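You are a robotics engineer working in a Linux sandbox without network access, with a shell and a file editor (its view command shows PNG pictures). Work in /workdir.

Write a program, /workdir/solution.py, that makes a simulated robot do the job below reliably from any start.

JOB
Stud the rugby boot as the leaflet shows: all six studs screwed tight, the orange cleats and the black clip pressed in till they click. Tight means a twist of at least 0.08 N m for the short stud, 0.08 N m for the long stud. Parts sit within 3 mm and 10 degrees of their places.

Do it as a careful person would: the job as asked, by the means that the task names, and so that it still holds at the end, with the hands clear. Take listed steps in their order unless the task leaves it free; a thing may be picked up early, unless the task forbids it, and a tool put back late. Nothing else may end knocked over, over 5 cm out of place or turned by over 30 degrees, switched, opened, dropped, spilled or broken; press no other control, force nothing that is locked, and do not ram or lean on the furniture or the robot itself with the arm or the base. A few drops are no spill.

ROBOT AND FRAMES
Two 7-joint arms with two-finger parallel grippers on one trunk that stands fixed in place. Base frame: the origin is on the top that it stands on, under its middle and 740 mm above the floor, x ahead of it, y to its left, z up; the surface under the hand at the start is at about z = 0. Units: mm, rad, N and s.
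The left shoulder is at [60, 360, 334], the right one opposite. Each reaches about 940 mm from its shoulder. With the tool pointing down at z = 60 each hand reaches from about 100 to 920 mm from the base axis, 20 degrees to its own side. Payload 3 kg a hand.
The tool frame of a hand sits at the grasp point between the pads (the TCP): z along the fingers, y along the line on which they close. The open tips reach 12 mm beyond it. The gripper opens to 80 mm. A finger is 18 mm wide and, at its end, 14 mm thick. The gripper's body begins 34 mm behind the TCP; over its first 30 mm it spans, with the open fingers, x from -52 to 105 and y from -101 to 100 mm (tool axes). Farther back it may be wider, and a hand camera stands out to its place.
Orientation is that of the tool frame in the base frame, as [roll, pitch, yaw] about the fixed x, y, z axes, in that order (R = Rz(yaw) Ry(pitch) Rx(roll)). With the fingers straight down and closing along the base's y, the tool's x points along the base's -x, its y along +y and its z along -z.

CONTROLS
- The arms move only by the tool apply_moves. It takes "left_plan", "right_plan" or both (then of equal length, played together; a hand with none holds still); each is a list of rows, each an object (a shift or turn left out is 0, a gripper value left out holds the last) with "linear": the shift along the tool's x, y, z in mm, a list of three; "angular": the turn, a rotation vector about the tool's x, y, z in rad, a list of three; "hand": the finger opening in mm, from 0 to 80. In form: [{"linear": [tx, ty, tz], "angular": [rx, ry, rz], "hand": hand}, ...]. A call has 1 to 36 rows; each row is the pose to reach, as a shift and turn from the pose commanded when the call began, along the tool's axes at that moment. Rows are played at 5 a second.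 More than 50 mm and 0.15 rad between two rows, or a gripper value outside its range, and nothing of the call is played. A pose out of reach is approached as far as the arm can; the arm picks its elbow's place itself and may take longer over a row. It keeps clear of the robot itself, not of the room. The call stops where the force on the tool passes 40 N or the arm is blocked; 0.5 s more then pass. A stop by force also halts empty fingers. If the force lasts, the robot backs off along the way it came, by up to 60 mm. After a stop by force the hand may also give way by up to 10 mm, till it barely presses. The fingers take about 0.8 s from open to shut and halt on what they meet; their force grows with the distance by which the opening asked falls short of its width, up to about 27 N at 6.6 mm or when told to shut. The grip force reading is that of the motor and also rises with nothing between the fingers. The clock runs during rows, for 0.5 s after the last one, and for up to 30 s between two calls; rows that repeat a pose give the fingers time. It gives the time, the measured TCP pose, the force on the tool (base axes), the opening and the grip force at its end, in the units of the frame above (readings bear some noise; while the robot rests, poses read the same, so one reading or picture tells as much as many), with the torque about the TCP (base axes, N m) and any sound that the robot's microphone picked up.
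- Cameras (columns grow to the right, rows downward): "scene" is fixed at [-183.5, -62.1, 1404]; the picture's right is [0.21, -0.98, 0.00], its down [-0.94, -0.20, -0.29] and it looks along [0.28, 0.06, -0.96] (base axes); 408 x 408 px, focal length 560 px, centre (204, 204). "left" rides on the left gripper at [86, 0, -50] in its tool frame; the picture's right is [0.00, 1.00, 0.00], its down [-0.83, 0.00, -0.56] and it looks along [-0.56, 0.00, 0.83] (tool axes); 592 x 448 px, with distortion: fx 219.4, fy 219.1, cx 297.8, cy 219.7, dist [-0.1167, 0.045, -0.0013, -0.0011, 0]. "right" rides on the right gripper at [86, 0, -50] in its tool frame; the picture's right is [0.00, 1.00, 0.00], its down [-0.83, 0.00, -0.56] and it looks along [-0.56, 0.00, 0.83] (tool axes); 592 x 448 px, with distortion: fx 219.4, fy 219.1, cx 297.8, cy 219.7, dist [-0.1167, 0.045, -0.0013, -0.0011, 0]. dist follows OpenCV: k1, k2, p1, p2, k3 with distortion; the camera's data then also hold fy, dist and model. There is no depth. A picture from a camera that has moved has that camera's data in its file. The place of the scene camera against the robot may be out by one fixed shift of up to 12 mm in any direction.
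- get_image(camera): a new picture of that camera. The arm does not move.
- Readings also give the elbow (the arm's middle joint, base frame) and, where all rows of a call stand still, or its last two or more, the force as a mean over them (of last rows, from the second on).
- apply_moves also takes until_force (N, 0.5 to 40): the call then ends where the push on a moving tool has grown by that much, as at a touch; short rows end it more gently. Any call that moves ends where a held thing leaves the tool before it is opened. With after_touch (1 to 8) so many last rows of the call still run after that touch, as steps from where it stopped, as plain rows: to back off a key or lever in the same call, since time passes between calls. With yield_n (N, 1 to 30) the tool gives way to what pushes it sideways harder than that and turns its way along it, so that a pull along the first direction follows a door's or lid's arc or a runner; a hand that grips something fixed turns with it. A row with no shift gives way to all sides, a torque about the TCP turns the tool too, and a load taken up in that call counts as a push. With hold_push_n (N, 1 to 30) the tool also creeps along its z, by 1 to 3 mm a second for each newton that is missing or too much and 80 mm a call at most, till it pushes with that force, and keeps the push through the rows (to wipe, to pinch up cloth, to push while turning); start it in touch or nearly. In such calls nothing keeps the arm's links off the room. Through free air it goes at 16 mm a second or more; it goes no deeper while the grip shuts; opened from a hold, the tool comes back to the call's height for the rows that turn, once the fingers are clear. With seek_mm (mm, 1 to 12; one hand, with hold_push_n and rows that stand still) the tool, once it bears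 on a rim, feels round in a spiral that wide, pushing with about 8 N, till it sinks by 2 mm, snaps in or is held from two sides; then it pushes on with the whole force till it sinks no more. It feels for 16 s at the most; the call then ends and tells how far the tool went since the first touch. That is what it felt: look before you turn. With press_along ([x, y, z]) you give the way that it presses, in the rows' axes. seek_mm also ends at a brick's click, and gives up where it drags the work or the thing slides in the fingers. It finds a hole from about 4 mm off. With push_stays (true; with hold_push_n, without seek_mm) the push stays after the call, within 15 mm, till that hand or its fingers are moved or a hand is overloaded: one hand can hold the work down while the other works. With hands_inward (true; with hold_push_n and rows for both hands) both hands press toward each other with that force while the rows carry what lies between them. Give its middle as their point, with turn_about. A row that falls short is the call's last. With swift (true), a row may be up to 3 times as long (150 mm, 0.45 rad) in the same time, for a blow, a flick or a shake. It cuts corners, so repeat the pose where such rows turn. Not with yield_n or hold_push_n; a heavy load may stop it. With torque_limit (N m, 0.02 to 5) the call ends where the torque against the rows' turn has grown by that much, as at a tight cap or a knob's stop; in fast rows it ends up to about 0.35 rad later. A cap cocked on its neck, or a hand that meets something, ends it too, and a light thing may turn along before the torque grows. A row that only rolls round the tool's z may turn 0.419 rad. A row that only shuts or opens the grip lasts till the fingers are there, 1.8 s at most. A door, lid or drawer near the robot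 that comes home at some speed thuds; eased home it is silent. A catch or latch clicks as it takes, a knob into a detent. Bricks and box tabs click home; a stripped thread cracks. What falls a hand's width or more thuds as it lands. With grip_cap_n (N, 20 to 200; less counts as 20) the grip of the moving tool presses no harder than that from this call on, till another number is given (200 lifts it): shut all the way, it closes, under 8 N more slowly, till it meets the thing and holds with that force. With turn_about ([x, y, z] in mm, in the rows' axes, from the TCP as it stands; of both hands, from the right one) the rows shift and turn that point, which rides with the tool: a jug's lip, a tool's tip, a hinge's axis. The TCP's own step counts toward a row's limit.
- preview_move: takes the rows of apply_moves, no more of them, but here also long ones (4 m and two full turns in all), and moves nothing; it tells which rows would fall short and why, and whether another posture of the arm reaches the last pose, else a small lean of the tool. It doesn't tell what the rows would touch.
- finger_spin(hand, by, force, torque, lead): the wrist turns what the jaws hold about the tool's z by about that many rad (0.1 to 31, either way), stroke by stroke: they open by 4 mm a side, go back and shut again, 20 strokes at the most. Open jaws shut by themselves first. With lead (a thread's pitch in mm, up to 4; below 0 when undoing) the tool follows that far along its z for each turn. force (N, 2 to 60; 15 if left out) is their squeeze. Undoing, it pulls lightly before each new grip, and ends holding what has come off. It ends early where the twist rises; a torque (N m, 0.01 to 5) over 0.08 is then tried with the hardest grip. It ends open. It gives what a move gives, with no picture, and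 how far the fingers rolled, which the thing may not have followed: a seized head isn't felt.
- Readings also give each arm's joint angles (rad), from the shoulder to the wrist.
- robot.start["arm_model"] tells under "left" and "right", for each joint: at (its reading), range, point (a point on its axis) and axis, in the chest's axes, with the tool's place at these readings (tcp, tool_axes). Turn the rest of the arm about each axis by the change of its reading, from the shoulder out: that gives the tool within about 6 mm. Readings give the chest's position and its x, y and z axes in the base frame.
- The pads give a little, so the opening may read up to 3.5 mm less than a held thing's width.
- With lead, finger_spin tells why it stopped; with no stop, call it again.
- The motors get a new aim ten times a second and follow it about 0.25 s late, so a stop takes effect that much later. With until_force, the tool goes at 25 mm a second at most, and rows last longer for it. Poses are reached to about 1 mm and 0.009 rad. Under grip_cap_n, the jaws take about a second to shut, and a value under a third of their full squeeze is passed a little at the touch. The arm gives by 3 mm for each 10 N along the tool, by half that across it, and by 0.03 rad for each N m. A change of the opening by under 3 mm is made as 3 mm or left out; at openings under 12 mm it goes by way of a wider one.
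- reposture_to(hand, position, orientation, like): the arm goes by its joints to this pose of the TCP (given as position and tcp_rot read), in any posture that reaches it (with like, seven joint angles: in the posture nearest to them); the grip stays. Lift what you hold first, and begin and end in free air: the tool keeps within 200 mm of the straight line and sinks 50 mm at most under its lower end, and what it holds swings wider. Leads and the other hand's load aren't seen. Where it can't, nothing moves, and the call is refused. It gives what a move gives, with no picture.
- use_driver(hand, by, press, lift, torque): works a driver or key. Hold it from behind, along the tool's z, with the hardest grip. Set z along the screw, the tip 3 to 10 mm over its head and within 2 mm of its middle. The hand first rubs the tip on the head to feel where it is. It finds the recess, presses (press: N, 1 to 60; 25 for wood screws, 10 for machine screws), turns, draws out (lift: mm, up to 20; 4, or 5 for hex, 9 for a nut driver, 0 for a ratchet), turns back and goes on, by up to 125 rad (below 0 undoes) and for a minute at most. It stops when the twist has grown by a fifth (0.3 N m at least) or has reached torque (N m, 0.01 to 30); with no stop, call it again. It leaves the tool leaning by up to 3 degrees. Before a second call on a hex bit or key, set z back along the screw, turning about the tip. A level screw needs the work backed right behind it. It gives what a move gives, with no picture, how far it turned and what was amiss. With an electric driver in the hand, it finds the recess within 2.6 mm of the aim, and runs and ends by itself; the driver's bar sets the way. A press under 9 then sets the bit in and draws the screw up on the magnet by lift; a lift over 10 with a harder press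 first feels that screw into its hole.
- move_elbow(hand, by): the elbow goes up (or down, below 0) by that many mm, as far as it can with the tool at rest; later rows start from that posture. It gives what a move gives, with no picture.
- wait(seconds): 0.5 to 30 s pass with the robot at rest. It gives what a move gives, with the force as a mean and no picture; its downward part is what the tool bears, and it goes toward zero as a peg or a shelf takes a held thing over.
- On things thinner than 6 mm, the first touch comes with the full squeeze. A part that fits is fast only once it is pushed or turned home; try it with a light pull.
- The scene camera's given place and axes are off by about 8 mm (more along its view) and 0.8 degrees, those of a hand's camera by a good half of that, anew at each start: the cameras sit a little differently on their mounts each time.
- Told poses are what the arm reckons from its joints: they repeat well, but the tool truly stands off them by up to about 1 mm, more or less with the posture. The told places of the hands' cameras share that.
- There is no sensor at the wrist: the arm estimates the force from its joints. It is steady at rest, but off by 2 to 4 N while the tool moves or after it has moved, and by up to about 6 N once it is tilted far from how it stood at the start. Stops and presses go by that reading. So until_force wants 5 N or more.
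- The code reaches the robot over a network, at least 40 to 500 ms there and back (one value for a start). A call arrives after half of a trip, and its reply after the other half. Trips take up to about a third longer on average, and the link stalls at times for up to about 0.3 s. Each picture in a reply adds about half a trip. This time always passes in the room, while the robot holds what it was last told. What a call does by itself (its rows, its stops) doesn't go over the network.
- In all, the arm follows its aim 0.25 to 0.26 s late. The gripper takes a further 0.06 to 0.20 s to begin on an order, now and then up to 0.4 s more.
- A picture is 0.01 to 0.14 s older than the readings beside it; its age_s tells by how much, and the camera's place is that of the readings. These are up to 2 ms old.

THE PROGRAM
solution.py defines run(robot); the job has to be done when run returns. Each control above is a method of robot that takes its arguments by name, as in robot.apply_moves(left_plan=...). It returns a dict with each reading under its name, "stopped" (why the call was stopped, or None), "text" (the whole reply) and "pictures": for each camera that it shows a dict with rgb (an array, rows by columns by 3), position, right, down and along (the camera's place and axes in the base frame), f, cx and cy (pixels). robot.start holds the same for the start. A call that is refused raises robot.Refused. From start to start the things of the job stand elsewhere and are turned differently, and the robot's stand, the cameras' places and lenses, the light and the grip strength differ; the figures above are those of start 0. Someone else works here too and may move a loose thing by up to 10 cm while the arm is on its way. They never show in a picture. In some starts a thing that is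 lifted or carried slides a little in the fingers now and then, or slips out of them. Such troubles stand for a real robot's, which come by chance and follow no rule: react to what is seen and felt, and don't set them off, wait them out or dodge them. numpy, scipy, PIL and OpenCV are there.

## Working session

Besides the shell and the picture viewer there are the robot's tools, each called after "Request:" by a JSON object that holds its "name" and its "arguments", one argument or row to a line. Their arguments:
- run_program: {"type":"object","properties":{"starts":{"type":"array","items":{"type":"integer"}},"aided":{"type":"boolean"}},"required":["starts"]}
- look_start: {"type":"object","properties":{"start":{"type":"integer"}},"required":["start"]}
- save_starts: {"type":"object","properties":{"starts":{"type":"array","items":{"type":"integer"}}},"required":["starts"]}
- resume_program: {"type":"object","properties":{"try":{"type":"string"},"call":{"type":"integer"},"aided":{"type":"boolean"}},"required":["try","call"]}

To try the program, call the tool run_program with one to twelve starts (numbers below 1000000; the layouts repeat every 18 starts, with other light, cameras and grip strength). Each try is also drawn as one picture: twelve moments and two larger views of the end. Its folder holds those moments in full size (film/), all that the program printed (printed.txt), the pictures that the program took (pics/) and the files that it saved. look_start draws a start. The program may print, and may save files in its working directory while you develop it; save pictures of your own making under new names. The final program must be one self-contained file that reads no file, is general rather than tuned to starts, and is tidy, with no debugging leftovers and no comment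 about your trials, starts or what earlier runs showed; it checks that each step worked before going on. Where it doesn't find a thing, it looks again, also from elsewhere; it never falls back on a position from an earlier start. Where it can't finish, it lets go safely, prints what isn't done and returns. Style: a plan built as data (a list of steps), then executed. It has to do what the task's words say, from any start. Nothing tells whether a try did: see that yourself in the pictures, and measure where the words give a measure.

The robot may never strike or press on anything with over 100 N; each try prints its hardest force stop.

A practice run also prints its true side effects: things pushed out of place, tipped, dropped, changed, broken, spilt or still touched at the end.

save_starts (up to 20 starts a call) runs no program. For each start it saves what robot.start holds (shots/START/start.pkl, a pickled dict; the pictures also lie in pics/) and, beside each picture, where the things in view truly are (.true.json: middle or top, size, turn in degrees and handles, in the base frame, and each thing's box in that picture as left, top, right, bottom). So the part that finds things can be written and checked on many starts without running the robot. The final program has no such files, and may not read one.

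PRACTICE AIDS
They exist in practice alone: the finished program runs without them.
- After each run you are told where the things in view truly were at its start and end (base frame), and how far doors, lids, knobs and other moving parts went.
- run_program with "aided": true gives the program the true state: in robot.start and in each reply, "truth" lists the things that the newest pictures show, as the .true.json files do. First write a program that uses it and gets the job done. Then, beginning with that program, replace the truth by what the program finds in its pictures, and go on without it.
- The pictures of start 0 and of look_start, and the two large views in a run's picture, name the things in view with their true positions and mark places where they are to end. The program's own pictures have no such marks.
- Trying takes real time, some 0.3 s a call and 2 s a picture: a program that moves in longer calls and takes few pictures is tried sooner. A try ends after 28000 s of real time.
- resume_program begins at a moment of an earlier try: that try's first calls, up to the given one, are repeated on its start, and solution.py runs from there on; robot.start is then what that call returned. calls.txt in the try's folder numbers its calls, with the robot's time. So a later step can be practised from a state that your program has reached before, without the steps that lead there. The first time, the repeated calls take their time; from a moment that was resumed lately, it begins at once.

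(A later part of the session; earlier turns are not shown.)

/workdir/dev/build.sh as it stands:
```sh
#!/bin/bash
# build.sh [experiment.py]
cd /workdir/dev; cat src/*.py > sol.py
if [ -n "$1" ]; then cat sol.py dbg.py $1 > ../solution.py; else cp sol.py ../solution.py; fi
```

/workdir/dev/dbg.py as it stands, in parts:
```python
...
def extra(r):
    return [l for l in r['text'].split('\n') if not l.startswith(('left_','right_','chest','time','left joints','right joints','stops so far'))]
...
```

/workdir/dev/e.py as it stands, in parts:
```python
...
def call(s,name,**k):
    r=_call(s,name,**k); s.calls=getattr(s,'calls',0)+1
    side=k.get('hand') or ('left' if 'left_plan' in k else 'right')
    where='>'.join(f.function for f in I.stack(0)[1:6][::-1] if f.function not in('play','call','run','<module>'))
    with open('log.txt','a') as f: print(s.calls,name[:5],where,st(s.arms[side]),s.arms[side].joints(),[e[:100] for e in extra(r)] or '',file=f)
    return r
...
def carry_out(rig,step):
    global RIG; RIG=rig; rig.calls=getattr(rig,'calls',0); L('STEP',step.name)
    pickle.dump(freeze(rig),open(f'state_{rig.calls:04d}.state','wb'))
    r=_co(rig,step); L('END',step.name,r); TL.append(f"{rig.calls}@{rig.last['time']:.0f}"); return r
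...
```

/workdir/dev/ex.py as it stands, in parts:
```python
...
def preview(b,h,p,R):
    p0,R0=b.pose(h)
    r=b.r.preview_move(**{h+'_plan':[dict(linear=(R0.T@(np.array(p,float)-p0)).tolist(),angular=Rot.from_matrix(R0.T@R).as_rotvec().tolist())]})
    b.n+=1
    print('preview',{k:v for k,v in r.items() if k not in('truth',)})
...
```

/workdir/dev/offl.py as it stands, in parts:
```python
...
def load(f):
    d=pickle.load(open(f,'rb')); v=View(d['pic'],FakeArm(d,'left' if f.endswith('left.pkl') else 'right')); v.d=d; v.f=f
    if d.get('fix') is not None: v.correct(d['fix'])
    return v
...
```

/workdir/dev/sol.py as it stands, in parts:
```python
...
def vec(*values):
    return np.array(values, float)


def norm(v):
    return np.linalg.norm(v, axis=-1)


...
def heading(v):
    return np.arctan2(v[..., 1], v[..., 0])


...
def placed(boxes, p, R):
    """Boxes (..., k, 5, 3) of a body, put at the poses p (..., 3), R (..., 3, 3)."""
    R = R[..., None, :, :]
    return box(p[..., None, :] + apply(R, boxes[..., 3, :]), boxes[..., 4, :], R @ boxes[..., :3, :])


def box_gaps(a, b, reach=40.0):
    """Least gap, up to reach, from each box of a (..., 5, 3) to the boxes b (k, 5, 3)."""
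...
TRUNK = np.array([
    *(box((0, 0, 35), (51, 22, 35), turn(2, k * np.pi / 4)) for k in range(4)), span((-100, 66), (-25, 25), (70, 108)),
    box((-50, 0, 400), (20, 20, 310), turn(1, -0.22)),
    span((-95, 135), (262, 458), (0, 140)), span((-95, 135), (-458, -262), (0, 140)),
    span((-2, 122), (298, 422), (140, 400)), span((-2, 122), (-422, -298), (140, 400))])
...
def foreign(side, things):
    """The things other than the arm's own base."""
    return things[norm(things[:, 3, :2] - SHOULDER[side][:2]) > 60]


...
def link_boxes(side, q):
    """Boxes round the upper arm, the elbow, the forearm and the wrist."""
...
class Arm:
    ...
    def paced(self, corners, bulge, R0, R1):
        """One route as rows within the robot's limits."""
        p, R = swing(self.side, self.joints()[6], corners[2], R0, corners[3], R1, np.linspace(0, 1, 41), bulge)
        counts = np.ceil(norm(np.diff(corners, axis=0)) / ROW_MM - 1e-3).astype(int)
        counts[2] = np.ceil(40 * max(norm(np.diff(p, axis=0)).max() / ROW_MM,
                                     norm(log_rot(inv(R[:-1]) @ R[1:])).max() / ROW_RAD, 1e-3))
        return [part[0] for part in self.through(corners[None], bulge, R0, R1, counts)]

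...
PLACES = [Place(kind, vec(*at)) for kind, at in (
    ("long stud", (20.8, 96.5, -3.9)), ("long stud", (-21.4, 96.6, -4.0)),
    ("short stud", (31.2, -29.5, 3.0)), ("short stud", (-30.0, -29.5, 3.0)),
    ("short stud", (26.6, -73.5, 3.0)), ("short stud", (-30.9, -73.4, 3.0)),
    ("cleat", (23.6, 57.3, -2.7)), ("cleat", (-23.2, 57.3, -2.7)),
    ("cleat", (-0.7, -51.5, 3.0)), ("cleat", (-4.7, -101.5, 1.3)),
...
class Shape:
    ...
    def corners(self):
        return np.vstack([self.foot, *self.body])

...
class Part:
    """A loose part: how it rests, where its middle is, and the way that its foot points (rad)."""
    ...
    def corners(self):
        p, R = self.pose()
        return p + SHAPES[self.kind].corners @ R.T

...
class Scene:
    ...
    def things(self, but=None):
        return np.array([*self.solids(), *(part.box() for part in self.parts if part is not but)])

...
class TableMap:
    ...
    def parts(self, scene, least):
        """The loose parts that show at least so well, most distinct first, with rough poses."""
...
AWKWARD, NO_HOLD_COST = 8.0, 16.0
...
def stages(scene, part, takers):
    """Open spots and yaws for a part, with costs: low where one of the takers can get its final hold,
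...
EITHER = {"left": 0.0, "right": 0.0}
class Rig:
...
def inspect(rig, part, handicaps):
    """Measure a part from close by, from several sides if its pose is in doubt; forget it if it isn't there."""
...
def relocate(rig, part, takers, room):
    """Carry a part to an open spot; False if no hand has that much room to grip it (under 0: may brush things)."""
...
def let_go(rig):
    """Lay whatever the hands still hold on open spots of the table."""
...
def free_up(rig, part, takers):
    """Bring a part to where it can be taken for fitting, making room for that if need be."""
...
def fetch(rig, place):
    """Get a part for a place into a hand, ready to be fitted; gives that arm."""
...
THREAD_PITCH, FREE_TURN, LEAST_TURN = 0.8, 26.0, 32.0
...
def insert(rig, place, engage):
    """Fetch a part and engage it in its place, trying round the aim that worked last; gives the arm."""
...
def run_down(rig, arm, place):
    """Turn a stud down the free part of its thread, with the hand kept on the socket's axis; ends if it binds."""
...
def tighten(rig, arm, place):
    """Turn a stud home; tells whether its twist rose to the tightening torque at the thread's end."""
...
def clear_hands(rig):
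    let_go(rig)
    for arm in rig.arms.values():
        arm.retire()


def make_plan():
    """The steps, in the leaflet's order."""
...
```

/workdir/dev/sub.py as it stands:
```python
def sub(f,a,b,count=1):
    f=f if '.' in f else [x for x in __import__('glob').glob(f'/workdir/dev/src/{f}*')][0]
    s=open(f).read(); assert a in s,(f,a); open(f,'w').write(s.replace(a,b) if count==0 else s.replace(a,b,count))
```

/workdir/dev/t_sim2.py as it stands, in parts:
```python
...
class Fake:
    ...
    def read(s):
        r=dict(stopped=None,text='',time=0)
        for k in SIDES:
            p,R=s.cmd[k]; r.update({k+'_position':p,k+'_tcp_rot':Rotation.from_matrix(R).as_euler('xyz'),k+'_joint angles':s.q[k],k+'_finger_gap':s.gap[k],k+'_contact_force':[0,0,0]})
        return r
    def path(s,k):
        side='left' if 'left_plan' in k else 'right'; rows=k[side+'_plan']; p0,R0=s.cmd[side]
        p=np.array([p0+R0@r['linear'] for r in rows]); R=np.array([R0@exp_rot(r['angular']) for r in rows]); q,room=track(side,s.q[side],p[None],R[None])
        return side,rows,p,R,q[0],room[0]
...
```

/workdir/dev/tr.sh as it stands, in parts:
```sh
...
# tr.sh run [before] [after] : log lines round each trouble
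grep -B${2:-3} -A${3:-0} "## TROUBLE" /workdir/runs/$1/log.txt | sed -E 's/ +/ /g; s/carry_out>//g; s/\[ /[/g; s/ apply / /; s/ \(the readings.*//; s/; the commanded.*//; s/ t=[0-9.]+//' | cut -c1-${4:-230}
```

Request:
{"name": "run_program", "arguments": {
  "starts": [0,18,36,54,4,10],
  "aided": true
}}

```text
start 0: the program ran to its end; ended at 121 s after 84 calls; force stops 0; side effects: none; picture: runs/038_start0/film.png
truly, at the start (base frame, mm): long stud middle [292.0, 281.0, 8.0], turned -76.0 degrees; long stud middle [199.0, 110.0, 8.0], turned -16.0 degrees; short stud middle [185.0, -90.0, 8.0], turned -137.0 degrees; short stud middle [157.0, 136.0, 8.0], turned 166.0 degrees; short stud middle [387.0, 39.0, 8.0], turned -41.0 degrees; short stud middle [378.0, 0.0, 8.0], turned -38.0 degrees; grip cleat middle [120.0, 50.0, 6.0], turned 172.0 degrees; grip cleat middle [352.0, -148.0, 6.0], turned 80.0 degrees; grip cleat middle [328.0, 102.0, 6.0], turned -109.0 degrees; grip cleat middle [343.0, -101.0, 6.0], turned 94.0 degrees; shank clip middle [50.0, -191.0, 8.0], turned 151.0 degrees; leaflet middle [521.0, -29.0, 133.0], turned -91.0 degrees; rugby boot middle [256.0, -50.0, 79.0], turned -90.0 degrees; parts bin middle [501.0, 395.0, 63.0], turned -87.0 degrees; cleat holder middle [266.0, -290.0, 8.0], turned -90.0 degrees
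truly, at the end (base frame, mm): long stud middle [292.0, 281.0, 8.0], turned -76.0 degrees; long stud middle [199.0, 110.0, 8.0], turned -16.0 degrees; short stud middle [335.0, -141.0, 23.0], turned 53.0 degrees; short stud middle [157.0, 136.0, 8.0], turned 166.0 degrees; short stud middle [387.0, 39.0, 8.0], turned -41.0 degrees; short stud middle [378.0, 0.0, 8.0], turned -38.0 degrees; grip cleat middle [120.0, 50.0, 6.0], turned 172.0 degrees; grip cleat middle [352.0, -148.0, 6.0], turned 80.0 degrees; grip cleat middle [343.0, -101.0, 6.0], turned 94.0 degrees; shank clip middle [50.0, -191.0, 8.0], turned 151.0 degrees; cleat holder middle [266.0, -290.0, 8.0], turned -90.0 degrees; rugby boot middle [256.0, -50.0, 79.0], turned -90.0 degrees; leaflet middle [521.0, -29.0, 133.0], turned -91.0 degrees; clipboard middle [501.0, -495.0, 9.0], turned -176.0 degrees
mode 0
T the left hand stopped 165 mm short on its way (stopped in row 16 (left hand): the held thing left the tool; the commanded pose is now the measured one)

start 18: the program ran to its end; ended at 151 s after 89 calls; force stops 0; side effects: none; picture: runs/038_start18/film.png
truly, at the start (base frame, mm): long stud middle [292.0, 281.0, 8.0], turned -76.0 degrees; long stud middle [199.0, 110.0, 8.0], turned -16.0 degrees; short stud middle [185.0, -90.0, 8.0], turned -137.0 degrees; short stud middle [157.0, 136.0, 8.0], turned 166.0 degrees; short stud middle [387.0, 39.0, 8.0], turned -41.0 degrees; short stud middle [378.0, 0.0, 8.0], turned -38.0 degrees; grip cleat middle [120.0, 50.0, 6.0], turned 172.0 degrees; grip cleat middle [352.0, -148.0, 6.0], turned 80.0 degrees; grip cleat middle [328.0, 102.0, 6.0], turned -109.0 degrees; grip cleat middle [343.0, -101.0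, 6.0], turned 94.0 degrees; shank clip middle [50.0, -191.0, 8.0], turned 151.0 degrees; parts bin middle [501.0, 395.0, 63.0], turned -87.0 degrees; leaflet middle [521.0, -29.0, 133.0], turned -91.0 degrees; rugby boot middle [256.0, -50.0, 79.0], turned -90.0 degrees; cleat holder middle [266.0, -290.0, 8.0], turned -90.0 degrees; stud holder middle [266.0, 185.0, 8.0], turned -90.0 degrees
truly, at the end (base frame, mm): long stud middle [292.0, 281.0, 8.0], turned -76.0 degrees; long stud middle [199.0, 110.0, 8.0], turned -16.0 degrees; short stud middle [166.0, 20.0, 12.0], turned -66.0 degrees; short stud middle [157.0, 136.0, 8.0], turned 166.0 degrees; short stud middle [387.0, 39.0, 8.0], turned -41.0 degrees; short stud middle [378.0, 0.0, 8.0], turned -38.0 degrees; grip cleat middle [120.0, 50.0, 6.0], turned 172.0 degrees; grip cleat middle [352.0, -148.0, 6.0], turned 80.0 degrees; grip cleat middle [328.0, 102.0, 6.0], turned -109.0 degrees; grip cleat middle [343.0, -101.0, 6.0], turned 94.0 degrees; shank clip middle [50.0, -191.0, 8.0], turned 151.0 degrees; rugby boot middle [256.0, -50.0, 79.0], turned -90.0 degrees; stud holder middle [266.0, 185.0, 8.0], turned -90.0 degrees; cleat holder middle [266.0, -290.0, 8.0], turned -90.0 degrees; parts bin middle [501.0, 395.0, 63.0], turned -87.0 degrees; leaflet middle [521.0, -29.0, 133.0], turned -91.0 degrees
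mode 1
T the right hand stopped 515 mm short on its way (stopped in row 6 (right hand): the held thing left the tool; the commanded pose is now the measured one)

start 36: the program ran to its end; ended at 177 s after 104 calls; force stops 0; side effects: none; picture: runs/038_start36/film.png
truly, at the start (base frame, mm): long stud middle [292.0, 281.0, 8.0], turned -76.0 degrees; long stud middle [199.0, 110.0, 8.0], turned -16.0 degrees; short stud middle [185.0, -90.0, 8.0], turned -137.0 degrees; short stud middle [157.0, 136.0, 8.0], turned 166.0 degrees; short stud middle [387.0, 39.0, 8.0], turned -41.0 degrees; short stud middle [378.0, 0.0, 8.0], turned -38.0 degrees; grip cleat middle [120.0, 50.0, 6.0], turned 172.0 degrees; grip cleat middle [352.0, -148.0, 6.0], turned 80.0 degrees; grip cleat middle [328.0, 102.0, 6.0], turned -109.0 degrees; grip cleat middle [343.0, -101.0, 6.0], turned 94.0 degrees; shank clip middle [50.0, -191.0, 8.0], turned 151.0 degrees; leaflet middle [521.0, -29.0, 133.0], turned -91.0 degrees; parts bin middle [501.0, 395.0, 63.0], turned -87.0 degrees; rugby boot middle [256.0, -50.0, 79.0], turned -90.0 degrees; stud holder middle [266.0, 185.0, 8.0], turned -90.0 degrees
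truly, at the end (base frame, mm): long stud middle [292.0, 281.0, 8.0], turned -76.0 degrees; long stud middle [199.0, 110.0, 8.0], turned -16.0 degrees; short stud middle [323.0, -375.0, 8.0], turned 112.0 degrees; short stud middle [157.0, 136.0, 8.0], turned 166.0 degrees; short stud middle [387.0, 39.0, 8.0], turned -41.0 degrees; short stud middle [378.0, 0.0, 8.0], turned -38.0 degrees; grip cleat middle [120.0, 50.0, 6.0], turned 172.0 degrees; grip cleat middle [352.0, -148.0, 6.0], turned 80.0 degrees; grip cleat middle [328.0, 102.0, 6.0], turned -109.0 degrees; grip cleat middle [343.0, -101.0, 6.0], turned 94.0 degrees; shank clip middle [50.0, -191.0, 8.0], turned 151.0 degrees; parts bin middle [501.0, 395.0, 63.0], turned -87.0 degrees; clipboard middle [501.0, -495.0, 9.0], turned -176.0 degrees; cleat holder middle [266.0, -290.0, 8.0], turned -90.0 degrees
mode 0
relocate True 170.3

start 54: the program ran to its end; ended at 153 s after 107 calls; force stops 0; side effects: none; picture: runs/038_start54/film.png
truly, at the start (base frame, mm): long stud middle [292.0, 281.0, 8.0], turned -76.0 degrees; short stud middle [387.0, 39.0, 8.0], turned -41.0 degrees; short stud middle [378.0, 0.0, 8.0], turned -38.0 degrees; grip cleat middle [352.0, -148.0, 6.0], turned 80.0 degrees; grip cleat middle [328.0, 102.0, 6.0], turned -109.0 degrees; grip cleat middle [343.0, -101.0, 6.0], turned 94.0 degrees; shank clip middle [50.0, -191.0, 8.0], turned 151.0 degrees; leaflet middle [521.0, -29.0, 133.0], turned -91.0 degrees; parts bin middle [501.0, 395.0, 63.0], turned -87.0 degrees; rugby boot middle [256.0, -50.0, 79.0], turned -90.0 degrees
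truly, at the end (base frame, mm): long stud middle [292.0, 281.0, 8.0], turned -76.0 degrees; long stud middle [199.0, 110.0, 8.0], turned -16.0 degrees; short stud middle [324.0, -375.0, 8.0], turned 105.0 degrees; short stud middle [157.0, 136.0, 8.0], turned 166.0 degrees; short stud middle [387.0, 39.0, 8.0], turned -41.0 degrees; short stud middle [378.0, 0.0, 8.0], turned -38.0 degrees; grip cleat middle [120.0, 50.0, 6.0], turned 172.0 degrees; grip cleat middle [352.0, -148.0, 6.0], turned 80.0 degrees; grip cleat middle [328.0, 102.0, 6.0], turned -109.0 degrees; grip cleat middle [343.0, -101.0, 6.0], turned 94.0 degrees; shank clip middle [50.0, -191.0, 8.0], turned 151.0 degrees; parts bin middle [501.0, 395.0, 63.0], turned -87.0 degrees; clipboard middle [501.0, -495.0, 9.0], turned -176.0 degrees; cleat holder middle [266.0, -290.0, 8.0], turned -90.0 degrees
mode 0
relocate True 145.0

start 4: the program ran to its end; ended at 486 s after 339 calls; force stops 0; side effects: none; picture: runs/038_start4/film.png
truly, at the start (base frame, mm): long stud middle [269.0, 46.0, 8.0], turned 121.0 degrees; long stud middle [245.0, -13.0, 8.0], turned 58.0 degrees; short stud middle [278.0, 239.0, 8.0], turned -116.0 degrees; short stud middle [474.0, 89.0, 8.0], turned -94.0 degrees; short stud middle [440.0, 12.0, 8.0], turned -123.0 degrees; short stud middle [387.0, 306.0, 8.0], turned -27.0 degrees; grip cleat middle [477.0, -216.0, 6.0], turned -136.0 degrees; grip cleat middle [266.0, -201.0, 6.0], turned 52.0 degrees; grip cleat middle [449.0, -39.0, 6.0], turned -142.0 degrees; grip cleat middle [174.0, -70.0, 6.0], turned 149.0 degrees; shank clip middle [237.0, -86.0, 8.0], turned 30.0 degrees; parts bin middle [601.0, 395.0, 63.0],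 turned -87.0 degrees; leaflet middle [619.0, -25.0, 133.0], turned -91.0 degrees; stud holder middle [366.0, 185.0, 8.0], turned -90.0 degrees; cleat holder middle [366.0, -290.0, 8.0], turned -90.0 degrees
truly, at the end (base frame, mm): long stud middle [269.0, 46.0, 8.0], turned 121.0 degrees; long stud middle [245.0, -13.0, 8.0], turned 58.0 degrees; short stud middle [278.0, 239.0, 8.0], turned -116.0 degrees; short stud middle [474.0, 89.0, 8.0], turned -94.0 degrees; short stud middle [440.0, 12.0, 8.0], turned -123.0 degrees; short stud middle [387.0, 306.0, 8.0], turned -27.0 degrees; grip cleat middle [477.0, -216.0, 6.0], turned -136.0 degrees; grip cleat middle [353.0, -151.0, 129.0], turned 90.0 degrees; grip cleat middle [449.0, -39.0, 6.0], turned -142.0 degrees; grip cleat middle [331.0, 8.0, 125.0], turned 90.0 degrees; shank clip middle [237.0, -86.0, 8.0], turned 30.0 degrees; parts bin middle [601.0, 395.0, 63.0], turned -87.0 degrees; clipboard middle [601.0, -495.0, 9.0], turned -176.0 degrees; cleat holder middle [366.0, -290.0, 8.0], turned -90.0 degrees; stud holder middle [366.0, 185.0, 8.0], turned -90.0 degrees
soft 0 0
home 1 0 294.2
toe 2 0
forced 3 1 482.4

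start 10: the program ran to its end; ended at 420 s after 261 calls; force stops 0; side effects: none; picture: runs/038_start10/film.png
truly, at the start (base frame, mm): long stud middle [253.0, 276.0, 8.0], turned -16.0 degrees; long stud middle [237.0, 323.0, 8.0], turned -71.0 degrees; short stud middle [410.0, 456.0, 8.0], turned -46.0 degrees; short stud middle [501.0, 309.0, 8.0], turned 119.0 degrees; short stud middle [393.0, 313.0, 8.0], turned 150.0 degrees; short stud middle [460.0, 44.0, 8.0], turned -137.0 degrees; grip cleat middle [447.0, 260.0, 6.0], turned -127.0 degrees; grip cleat middle [181.0, -172.0, 6.0], turned 101.0 degrees; grip cleat middle [205.0, 68.0, 6.0], turned 155.0 degrees; grip cleat middle [193.0, -16.0, 6.0], turned -72.0 degrees; shank clip middle [181.0, 124.0, 8.0], turned 51.0 degrees; leaflet middle [623.0, 150.0, 133.0], turned -90.0 degrees; rugby boot middle [356.0, 150.0, 79.0], turned -90.0 degrees; parts bin middle [601.0, 595.0, 63.0], turned -87.0 degrees; stud holder middle [349.0, 367.0, 8.0], turned -82.0 degrees; cleat holder middle [366.0, -90.0, 8.0], turned -90.0 degrees
truly, at the end (base frame, mm): long stud middle [253.0, 276.0, 8.0], turned -16.0 degrees; long stud middle [237.0, 323.0, 8.0], turned -71.0 degrees; short stud middle [410.0, 456.0, 8.0], turned -46.0 degrees; short stud middle [501.0, 309.0, 8.0], turned 119.0 degrees; short stud middle [393.0, 313.0, 8.0], turned 150.0 degrees; short stud middle [460.0, 44.0, 8.0], turned -137.0 degrees; grip cleat middle [447.0, 260.0, 6.0], turned -127.0 degrees; grip cleat middle [181.0, -172.0, 6.0], turned 101.0 degrees; grip cleat middle [333.0, 209.0, 125.0], turned 88.0 degrees; grip cleat middle [351.0, 50.0, 129.0], turned 89.0 degrees;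 shank clip middle [181.0, 124.0, 8.0], turned 51.0 degrees; stud holder middle [349.0, 367.0, 8.0], turned -82.0 degrees; parts bin middle [601.0, 595.0, 63.0], turned -87.0 degrees; rugby boot middle [355.0, 151.0, 79.0], turned -90.0 degrees; clipboard middle [601.0, -295.0, 9.0], turned -176.0 degrees
soft 0 0
home 1 0 273.1
toe 2 0
forced 3 1 413.6
```

```bash
cd /workdir/runs; for s in 0 18 36 54; do echo == $s; grep -E "relocate|preview|pick|set_down" 038_start$s/log.txt | sed -E 's/\[ +/[/g; s/ +/ /g; s/ apply / /; s/^([0-9]+) [a-z_>]*>([a-z_]+>[a-z_]+) /\1 \2 /' | cut -c1-190 | grep -v "settle\|look>" | tail -n 19 | awk '!/close_on/ || NR%3==0'; done; grep press_from 038_start4/log.txt | sed -E 's/.* (left|right) p=\[ *([^]]*)\].*F=\[([^]]*)\].*\] (.*)/\2 | \3 \4/' | awk '{printf "%s:%s%s ",$3,$7,$9}'
```

```text
== 0
71 grip>line left p=[253.9 -90. 171.9] gap=33.3 F=[0.3 2.1 0.6] t=103.6 [0.38 0.18 0.73 2.34 0.15 0.78 0.99] 
73 reach>follow left p=[164.9 -90. 54.7] gap=33.3 F=[-1. -2.2 -0.9] t=108.1 [2.25 0.5 -0.78 2.5 -0.56 0.29 2.07] 
76 pick>line left p=[171.9 -89.5 36.1] gap=33.3 F=[-1.8 -2.3 -0.3] t=110.4 [2.22 0.57 -0.76 2.49 -0.52 0.23 2.04] 
80 pick>line left p=[178.7 -89.5 18.2] gap=33.3 F=[-1.3 -1.7 0.5] t=114.4 [2.22 0.65 -0.76 2.47 -0.45 0.18 2. ] 
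82 pick>line left p=[164.9 -88.9 54.7] gap=19.5 F=[-1.3 -1.6 -1.1] t=116.7 [2.26 0.5 -0.79 2.5 -0.56 0.29 2.06] 
84 reach>follow left p=[312.9 -239.5 158.8] gap=0.0 F=[0. -0.3 -0.5] t=120.9 [1.42 0.45 -0.24 2.03 0.24 0.41 -0.2 ] ['heard: thud', 'stopped in row 16 (left hand): the held thing left the to
== 18
73 repos relocate>go>use>retire left p=[430.5 474.4 339.9] gap=80.0 F=[-0.9 -1.3 -0.6] t=124.1 [-0.28 -0.5 -0.01 2.55 -0.01 1.09 -0.74] 
74 grip>line right p=[429.6 -474.4 340.1] gap=33.5 F=[-0.1 0.9 -1.2] t=125.7 [-0.2 -0.51 -0.09 2.55 -0.05 1.09 -0.71] 
76 reach>follow right p=[177.8 -90.4 82.8] gap=33.5 F=[-1. 0.4 2.2] t=131.1 [-0.1 -0.63 2.07 2.98 1.26 0.07 0.66] 
77 reach>follow right p=[177.3 -90.4 58.2] gap=33.5 F=[-0.4 -1. 2.3] t=132.2 [-0.56 -0.52 2.48 2.91 1.38 -0.17 0.52] 
80 pick>line right p=[177.2 -90.1 37.6] gap=33.5 F=[-1. -1.1 2.2] t=135.2 [-0.88 -0.52 2.73 2.91 1.17 -0.32 0.68] 
85 pick>line right p=[177.5 -91. 17.1] gap=33.5 F=[-1. -1.3 1.7] t=140.9 [-0.94 -0.58 2.74 2.93 0.88 -0.35 0.94] 
87 pick>line right p=[177.8 -91.4 57.7] gap=19.1 F=[-1.3 -0.9 0.2] t=143.8 [-0.52 -0.51 2.4 2.97 1.09 -0.15 0.76] 
== 36
73 reach>follow left p=[163.8 -88.2 56. ] gap=33.9 F=[0.2 0.2 2.1] t=130.5 [2.3 0.51 -0.83 2.52 -0.55 0.25 2.01] 
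76 pick>line left p=[170.4 -88.3 37.2] gap=33.9 F=[-1.4 -0.8 1.4] t=133.8 [2.27 0.58 -0.8 2.51 -0.49 0.19 1.99] 
80 pick>line left p=[179.8 -89.7 17.5] gap=33.9 F=[0.2 -1.1 0.3] t=138.9 [2.24 0.66 -0.78 2.49 -0.44 0.13 1.96] 
82 pick>line left p=[166.1 -89.2 55.4] gap=19.3 F=[-0.6 0.1 -0.3] t=142.1 [2.32 0.53 -0.85 2.52 -0.5 0.23 1.98] 
## preview 83 left_plan left hand would fall short: row 1, 2, 3 (row 1: the arm would meet the robot's body; short by 11.0 mm and 0.0 rad; another posture of the arm reaches the last pose)
## preview 84 left_plan left hand would fall short: row 1, 2, 3 (row 1: the arm would meet the robot's body; short by 11.0 mm and 0.0 rad; another posture of the arm reaches the last pose)
## preview 85 left_plan left hand would fall short: row 1, 2, 3 (row 1: the arm would meet the robot's body; short by 11.0 mm and 0.0 rad; another posture of the arm reaches the last pose)
## preview 86 left_plan left hand would fall short: row 2 (row 2: the arm would meet the robot's body; short by 19.0 mm and 0.0 rad; another posture of the arm reaches the last pose)
## preview 87 left_plan left hand would fall short: row 2 (row 2: the arm would meet the robot's body; short by 19.0 mm and 0.0 rad; another posture of the arm reaches the last pose)
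## preview 88 left_plan left hand would fall short: row 2, 5, 6, 7, 8, 9 (row 2: the arm would meet the robot's body; short by 19.0 mm and 0.0 rad; another posture of the arm reaches the las
93 repos relocate>go>retire left p=[416.1 475.3 384.6] gap=19.3 F=[-1.3 -1.1 -2.5] t=155.8 [0.26 -0.7 -0.47 2.52 -0.35 1.22 -0.45] 
94 repos relocate>go>retire left p=[430.1 474.7 339.7] gap=19.3 F=[0.1 -1.1 1.9] t=157.8 [-0.28 -0.5 -0.02 2.55 -0.01 1.09 -0.74] 
96 reach>follow left p=[338.4 -330.6 72.9] gap=19.0 F=[-1.6 -0.1 1.4] t=163.2 [0.77 0.91 0.45 1.59 -0.06 0.43 -0.87] 
97 reach>follow left p=[325.3 -370.6 59.9] gap=19.3 F=[0.6 -0.8 1.7] t=164.5 [0.83 1.04 0.47 1.4 -0.08 0.51 -0.91] 
98 set_down>line left p=[326.9 -370.8 33. ] gap=19.3 F=[-0.7 0.6 3.3] t=165.6 [0.84 1.1 0.46 1.36 -0.09 0.48 -0.92] 
99 set_down>line left p=[325.9 -370.9 20.3] gap=19.3 F=[0.1 -2.2 0.8] t=167.6 [0.84 1.13 0.45 1.34 -0.1 0.47 -0.93] 
100 grip>line left p=[325.9 -370.7 19.9] gap=32.2 F=[0.1 -2.3 1. ] t=168.9 [0.84 1.13 0.45 1.35 -0.1 0.47 -0.93] 
101 set_down>line left p=[326. -370.1 60. ] gap=32.2 F=[-2.2 -1.6 -1.5] t=170.3 [0.82 1.04 0.47 1.4 -0.09 0.51 -0.91] 
== 54
## preview 78 left_plan left hand would fall short: row 18, 19, 20, 21, 22, 23 (row 18: the arm would meet the robot's body; short by 11.0 mm and 0.017 rad; no clear posture reaches the last
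## preview 79 left_plan left hand would fall short: row 19, 20, 21, 22, 23, 24, 25 (row 19: the arm would meet the robot's body; short by 28.0 mm and 0.0 rad; no clear posture reaches the la
## preview 80 left_plan left hand would fall short: row 20, 21, 22, 23 (row 20: the arm would meet the robot's body; short by 32.0 mm and 0.0 rad; no clear posture reaches the last pose from
## preview 81 left_plan left hand would fall short: row 19, 20, 24, 25 (row 19: the arm would meet the robot's body; short by 43.0 mm and 0.07 rad; no clear posture reaches the last pose fro
## preview 82 left_plan left hand would fall short: row 16, 17, 18, 19, 20, 21 (row 16: the arm would meet the robot's body; short by 6.0 mm and 0.017 rad; another posture of the arm reaches
## preview 83 left_plan left hand would fall short: row 15, 16, 17, 18, 19, 20 (row 15: the arm would meet the robot's body; short by 7.0 mm and 0.017 rad; another posture of the arm reaches
## preview 84 left_plan left hand would fall short: row 18, 19, 20, 21, 22 (row 18: the arm would meet the robot's body; short by 29.0 mm and 0.0 rad; another posture of the arm reaches the 
## preview 85 left_plan left hand would fall short: row 22, 23, 24, 25, 26, 27 (row 22: the arm would meet the robot's body; short by 12.0 mm and 0.0 rad; another posture of the arm reaches 
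87 reach>follow left p=[164.9 -92.2 54.2] gap=33.8 F=[1.7 0.3 -0.2] t=124.1 [2.09 0.44 -0.65 2.49 -0.41 0.31 1.94] 
90 pick>line left p=[172.2 -90.7 35.2] gap=33.8 F=[1.5 0.5 1.7] t=126.6 [2.05 0.5 -0.62 2.48 -0.4 0.25 1.93] 
94 pick>line left p=[176.8 -90.6 17.4] gap=33.8 F=[1.5 0.1 1.3] t=130.7 [2.02 0.56 -0.6 2.47 -0.39 0.19 1.92] 
95 close_on>line left p=[176.8 -90.6 17.4] gap=19.5 F=[1.4 -0.1 1.2] t=131.8 [2.02 0.56 -0.6 2.47 -0.39 0.19 1.92] 
96 pick>line left p=[163.2 -91.1 55.3] gap=19.5 F=[0.7 -1.6 -0.7] t=133.3 [2.07 0.43 -0.64 2.5 -0.45 0.29 1.96] 
98 reach>follow left p=[334.4 -326.2 136.6] gap=19.5 F=[-0.1 0.1 0.8] t=138.5 [1.15 0.71 0.02 1.61 0.4 0.61 -1.02] 
99 reach>follow left p=[328.1 -368.4 61.4] gap=19.5 F=[0.2 0.3 0.3] t=139.8 [1.12 0.97 0.09 1.37 0.38 0.58 -1.14] 
100 set_down>line left p=[328.2 -368.6 32.7] gap=19.5 F=[-1.5 -0.5 1.3] t=140.6 [1.11 1.03 0.1 1.33 0.37 0.55 -1.15] 
101 set_down>line left p=[327.6 -368.1 20.2] gap=19.5 F=[0. -0.3 0.6] t=142.4 [1.11 1.06 0.11 1.32 0.37 0.54 -1.16] 
102 grip>line left p=[327.7 -368.1 20.4] gap=32.5 F=[0.1 -0.4 0.7] t=143.7 [1.11 1.06 0.11 1.32 0.37 0.54 -1.16] 
103 set_down>line left p=[327.8 -367.7 59.8] gap=32.5 F=[-0.7 0.1 -0.4] t=145.0 [1.11 0.97 0.1 1.37 0.36 0.58 -1.13] 
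177.1:1.3 177.6:0.7 151.4:2.1 150.:2. 149.:1.8 148.2:3.9 148.2:6.6 148.1:9.8 148.:12.3 147.1:15.1snap'] 149.8:1. 177.5:1.3 181.7:0.1 180.4:-0.1 155.:-0.3 153.8:0. 152.4:0.2 151.3:-0.7 151.:1.8 151.:3.9 150.8:6.2 150.7:10.3 150.7:12.3 150.7:16.6 150.8:18.6 150.8:20.4 150.4:22. 154.:1.1 180.8:0.3 177.4:-1.2 150.9:0.2 150.1:0.6 149.:0.6 147.9:0.5 147.3:2. 147.3:5.9 147.3:8.3 147.2:11.5 147.2:15.4 147.2:18.5 147.1:21.3 146.8:26.6 150.7:-0.8 177.3:-0.9 
```

```bash
cd /workdir/dev; export OMP_NUM_THREADS=1; python3 - <<'E'
from sub import sub
sub('20','''def crowding(''','''def off_trunk(things):
    """The things other than the trunk and its mast."""
    return things[norm(things[:, 3, :2]) > 60]


def crowding(''')
sub('30','''        """Clear routes to a pose; short ones that keep off the other shoulder come first."""
''','''        """Clear routes to a pose; short ones that keep off the other shoulder come first.

        In a tight corner there follow routes close by the trunk, which are left to the robot's own preview.
        """
''')
sub('30','''        order = np.argsort(norm(np.diff(corners, axis=1)).sum(1) - 50 * bulge + 20 * crowding(self.side, ps, Rs).max(1))
''','''        crowded = crowding(self.side, ps, Rs).max(1)
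        order = np.argsort(norm(np.diff(corners, axis=1)).sum(1) - 50 * bulge + 20 * crowded)
        others, close = foreign(self.side, obstacles), []
''')
sub('30','''                if (box_gaps(placed(hand, ps[k], Rs[k]), obstacles).min() >= margin
                        and box_gaps(link_boxes(self.side, joints), foreign(self.side, obstacles)).min() > 0):
                    yield self.paced(corners[k], bulge[k], R0, R)
''','''                if box_gaps(placed(hand, ps[k], Rs[k]), obstacles).min() < margin:
                    continue
                links = link_boxes(self.side, joints)
                gap = box_gaps(links, others).min()
                if gap > 0:
                    yield self.paced(corners[k], bulge[k], R0, R)
                elif self.rig.tight_corner and box_gaps(links, off_trunk(others)).min() > 0:
                    close.append((crowded[k] - gap, k))
        for _, k in sorted(close):
            yield self.paced(corners[k], bulge[k], R0, R)
''')
sub('65','''    cost = (10 * np.maximum(0.3 - room, 0)''','''    trunk_gap = box_gaps(links, foreign(side, TRUNK), 50).min(-1)
    cost = (10 * np.maximum(0.3 - room, 0)''')
sub('65','''            + (50 - box_gaps(links, foreign(side, TRUNK), 50).min(-1)) / 8 + crowding''','''            + (50 - trunk_gap) / 8 + AWKWARD * (trunk_gap <= 0) + crowding''')
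sub('65','box_gaps(links, foreign(side, things), 1)','box_gaps(links, off_trunk(foreign(side, things)), 1)')
sub('70','''        self.snaps = self.pops = 0
''','''        self.snaps = self.pops = 0
        self.tight_corner = False
''')
sub('80','''    targets = stages(scene, part, takers)
''','''    targets = stages(scene, part, takers)
    rig.tight_corner = room < AMPLE_ROOM
''')
sub('80','PAD_GIVE = 1.5\n','PAD_GIVE = 1.5\nAMPLE_ROOM = 4.0\n')
sub('80','relocate(rig, part, takers, 4.0)','relocate(rig, part, takers, AMPLE_ROOM)')
sub('90','TRIES = 10\n','TRIES, PATIENCE_S = 10, 4500.0\n')
sub('90','''            print(f"{step.name}: {trouble}")
''','''            print(f"{step.name}: {trouble}")
        if attempt and rig.last["time"] > PATIENCE_S:
            break
''')
E
./build.sh; cat > t_72b.py <<'E'
__name__='x'
exec(open('/workdir/dev/t_sim2.py').read())
_pm=Fake.preview_move
def pm(s,**k):
    side,rows,p,R,q,room=s.path(k); g=box_gaps(link_boxes(side,q),foreign(side,TRUNK)).min(); s.log.append(f'(g{g:.0f} c{crowding(side,p,R).max():.0f})'); return _pm(s,**k)
Fake.preview_move=pm
_p2=pick
def pick(rig,arm,part,g,final): print(arm.side,g.p.round(),'pi %.2f hd %4.0f op %.0f c %.1f'%(np.arcsin(g.R[2,0]),np.degrees(heading(g.R[:,0])),g.opening,g.cost)); return _p2(rig,arm,part,g,final)
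run=sys.argv[1]
d=pickle.load(open(f'/workdir/runs/{run}.state','rb')); s=d['scene']
S=Scene(**{**s,'parts':[Part(**p) for p in s['parts']],'fitted':[PLACES[k] for k in s['fitted']]}); rig=Rig(Fake()); rig.scene=S; rig.n=0
part=[p for p in S.parts if norm(p.xy-(185,-90))<5][0]; part.xy=vec(184.8,-90.7); part.yaw=np.radians(-45); part.rest='lying'; t0=time.time()
try: fetch(rig,PLACES[5])
except Trouble as t: print(t)
print(*rig.robot.log,time.time()-t0)
E
(python3 t_72b.py 037_start72/state_0775 & python3 t_72b.py 037_start90/state_0781; wait); cat e_tight.py | head -20; grep -h "rose" ../runs/037_start64/log.txt | sed 's/.*fingers rolled/rolled/' | cut -c1-200; python3 - <<'E'
import pickle,glob,numpy as np
P=np.array([(20.8,96.5),(-21.4,96.6),(31.2,-29.5),(-30,-29.5),(26.6,-73.5),(-30.9,-73.4)])
for run in sorted(glob.glob('../runs/03[57]_start*')):
    for f in sorted(glob.glob(run+'/*_*.pkl'))[:400][::-1]:
        T=[t for t in pickle.load(open(f,'rb')).get('truth') or [] if t['name'].endswith(' stud') and t['centre'][2]>120]
        if len(T)==6:
            Q=np.array([t['centre'][:2] for t in T]); Q-=Q.mean(0); A=P-P.mean(0); k=[np.linalg.norm(Q-a,axis=1).argmin() for a in A]; B=Q[k]
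            yaw=np.degrees(np.arctan2((A[:,0]*B[:,1]-A[:,1]*B[:,0]).sum(),(A*B).sum())); print(run[-11:],[round((T[i]['yaw']-yaw-90+30)%60-30) for i in k]); break
E
```

```text
left [ 171. -105.   18.] pi -0.50 hd  158 op 63 c 17.6
left [ 299. -399.   17.] pi 0.28 hd -152 op 31 c 2.9
right [357. 151.  15.] pi -0.00 hd  180 op 13 c 1.5
(g40 c0) (g40 c0) 0 0 0 0 0 0 0 0 0 0 (g-64 c0) l18a 0 0 (g-63 c0) B (g40 c0) (g40 c0) (g40 c0) (g40 c0) (g40 c0) (g40 c0) l3 (g40 c0) (g40 c0) (g40 c0) (g40 c0) r2F (g40 c0) (g40 c0) (g40 c0) 27.298210620880127
left [ 171. -105.   18.] pi -0.50 hd  158 op 63 c 19.2
right [ 348. -401.   17.] pi -0.28 hd -155 op 32 c 3.3
right [357. 175.  15.] pi -0.00 hd -180 op 13 c 2.3
(g40 c0) (g40 c0) 0 0 0 0 0 0 0 0 0 (g-64 c0) l19a 0 0 (g-63 c0) B (g40 c0) (g40 c0) (g40 c0) (g40 c0) (g40 c0) r3 0 0 (g40 c0) x b 0 0 0 0 J (g40 c0) (g40 c0) (g40 c0) r2F (g40 c0) (g40 c0) (g40 c0) 63.299941539764404
_mk=make_plan
def make_plan():
    P=_mk(); return [P[k] for k in (0,1,5,7,9,13)]
_ch=choose
def choose(rig,kind):
    c=[p for p in rig.scene.parts if p.kind==kind]
    if kind=='cleat' and c and not any(p.staged or p.seen_by or p.failures for p in c): return min(c,key=lambda p:abs(p.xy[0]-rig.scene.jig[0])+max(abs(p.xy[1]-rig.scene.jig[1])-120,0))
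    return _ch(rig,kind)
_tg=tighten
def spin(rig,arm,place,by):
    reply = arm.call("finger_spin", hand=arm.side, by=by, force=20, torque=TIGHTENING_TORQUE, lead=THREAD_PITCH)
    arm.opening = arm.gap(); rig.turned[place] += reply["fingers rolled"]
    return "rose to the torque" in reply["text"] and rig.turned[place] > THREAD_TURN, 'nothing' in reply['text']
def tighten(rig,arm,place):
    v=int(abs(rig.robot.start['right_position'][0]*10+rig.robot.start['left_position'][1]*10))%3; L('VARIANT',v)
    p0=arm.p.copy(); t0=rig.last['time']; ok=False
    if v==0:
        R=arm.R@turn(2,-START_TURN); p=arm.p; S=4*np.pi/3; a=START_TURN
        def roll(a,b):
            n=int(np.ceil(abs(b-a)/0.3)); arm.play(np.tile(p,(n,1)),R@turn(2,a+(b-a)*fractions(n)))
rolled: 7.767', 'strokes: 5', 'stopped: the twist at the wrist rose to the torque asked for']
rolled: 8.203', 'strokes: 5', 'stopped: the twist at the wrist rose to the torque asked for']
rolled: 8.29', 'strokes: 5', 'stopped: the twist at the wrist rose to the torque asked for']
rolled: 7.837', 'strokes: 5', 'stopped: the twist at the wrist rose to the torque asked for']
rolled: 9.809', 'strokes: 5', 'stopped: the twist at the wrist rose to the torque asked for']
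rolled: 8.831', 'strokes: 5', 'stopped: the twist at the wrist rose to the torque asked for']
035_start55 [2, 3, 1, 5, 1, 1]
035_start58 [6, 4, 3, 1, 2, 0]
035_start59 [3, 4, 3, 2, 4, 2]
035_start60 [4, 2, 2, -14, 0, -1]
035_start61 [3, 3, 1, 3, 3, 2]
035_start62 [2, 3, 2, 1, 2, 1]
035_start63 [5, 3, 1, 0, 1, 4]
035_start66 [2, 7, 1, 1, 4, 1]
035_start68 [4, 1, 2, 1, 1, 0]
035_start69 [5, -13, 2, 0, 0, -15]
035_start74 [2, 3, 1, -1, 2, -1]
37_start105 [1, 2, 1, 0, -1, 1]
037_start57 [1, 2, 3, 1, 0, 2]
037_start64 [3, 1, 9, -2, 1, 2]
037_start67 [1, 2, 2, 1, 3, 1]
037_start71 [3, 4, 1, 0, 1, 1]
037_start73 [4, 2, 2, 0, 0, 2]
037_start79 [1, 2, 3, 1, 3, 2]
037_start80 [5, 1, 4, 3, 0, 2]
037_start81 [1, 0, 4, 2, 4, -1]
037_start87 [1, 2, 1, 1, 4, 1]
```

```bash
cd /workdir/dev; grep -l "crack" ../runs/*/log.txt; cat > e_t.py <<'E'
def run(robot):
    rig=Rig(robot); plan=make_plan()
    carry_out(rig,plan[0]); carry_out(rig,plan[1]); S=rig.scene
    if S.jig[0]<280:
        part=min(S.parts,key=lambda p:norm(p.xy-(185,-90))); inspect(rig,part,EITHER); part=S.parts[0]
        S.boot=S.boot+vec(-5.6,-2.8,0,0,0,-6.5); S.fitted=list(PLACES[:5])
        for k in range(3):
            try:
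                part=S.parts[0]; free_up(rig,part,EITHER); print('freed',rig.last['time'],[(p.xy,p.moves) for p in S.parts if p.moves or p is part])
                if part not in S.parts: break
            except Trouble as t: print('T',t); let_go(rig)
        clear_hands(rig); return
    place=PLACES[0 if S.jig[1]<0 else 2]
    try:
        arm,rig.turned[place]=insert(rig,place,catch_thread),0.0
        run_down(rig,arm,place); print(tighten(rig,arm,place),rig.turned[place])
        for tq in (0.12,0.12,0.15,0.18,0.22,0.26,0.32,None):
            T=robot.get_image(camera=arm.side)['truth']
            print([(t['name'][:5],t['yaw'],t['centre']) for t in T if 'boot' in t['name'] or 'stud' in t['name'] and t['centre'][2]>120],'next',tq,end=' ')
            if not tq: break
            t0=rig.last['time']; r=arm.call("finger_spin",hand=arm.side,by=1,force=20,torque=tq,lead=THREAD_PITCH)
            print(round(rig.last['time']-t0),[e[:40] for e in extra(r) if 'head pan' not in e and 'strokes' not in e])
            if 'crack' in r['text']: break
    except Trouble as t: print('T',t)
E
cat log2.py e_t.py > e.py; ./build.sh e.py
```

```text
(no output)
```

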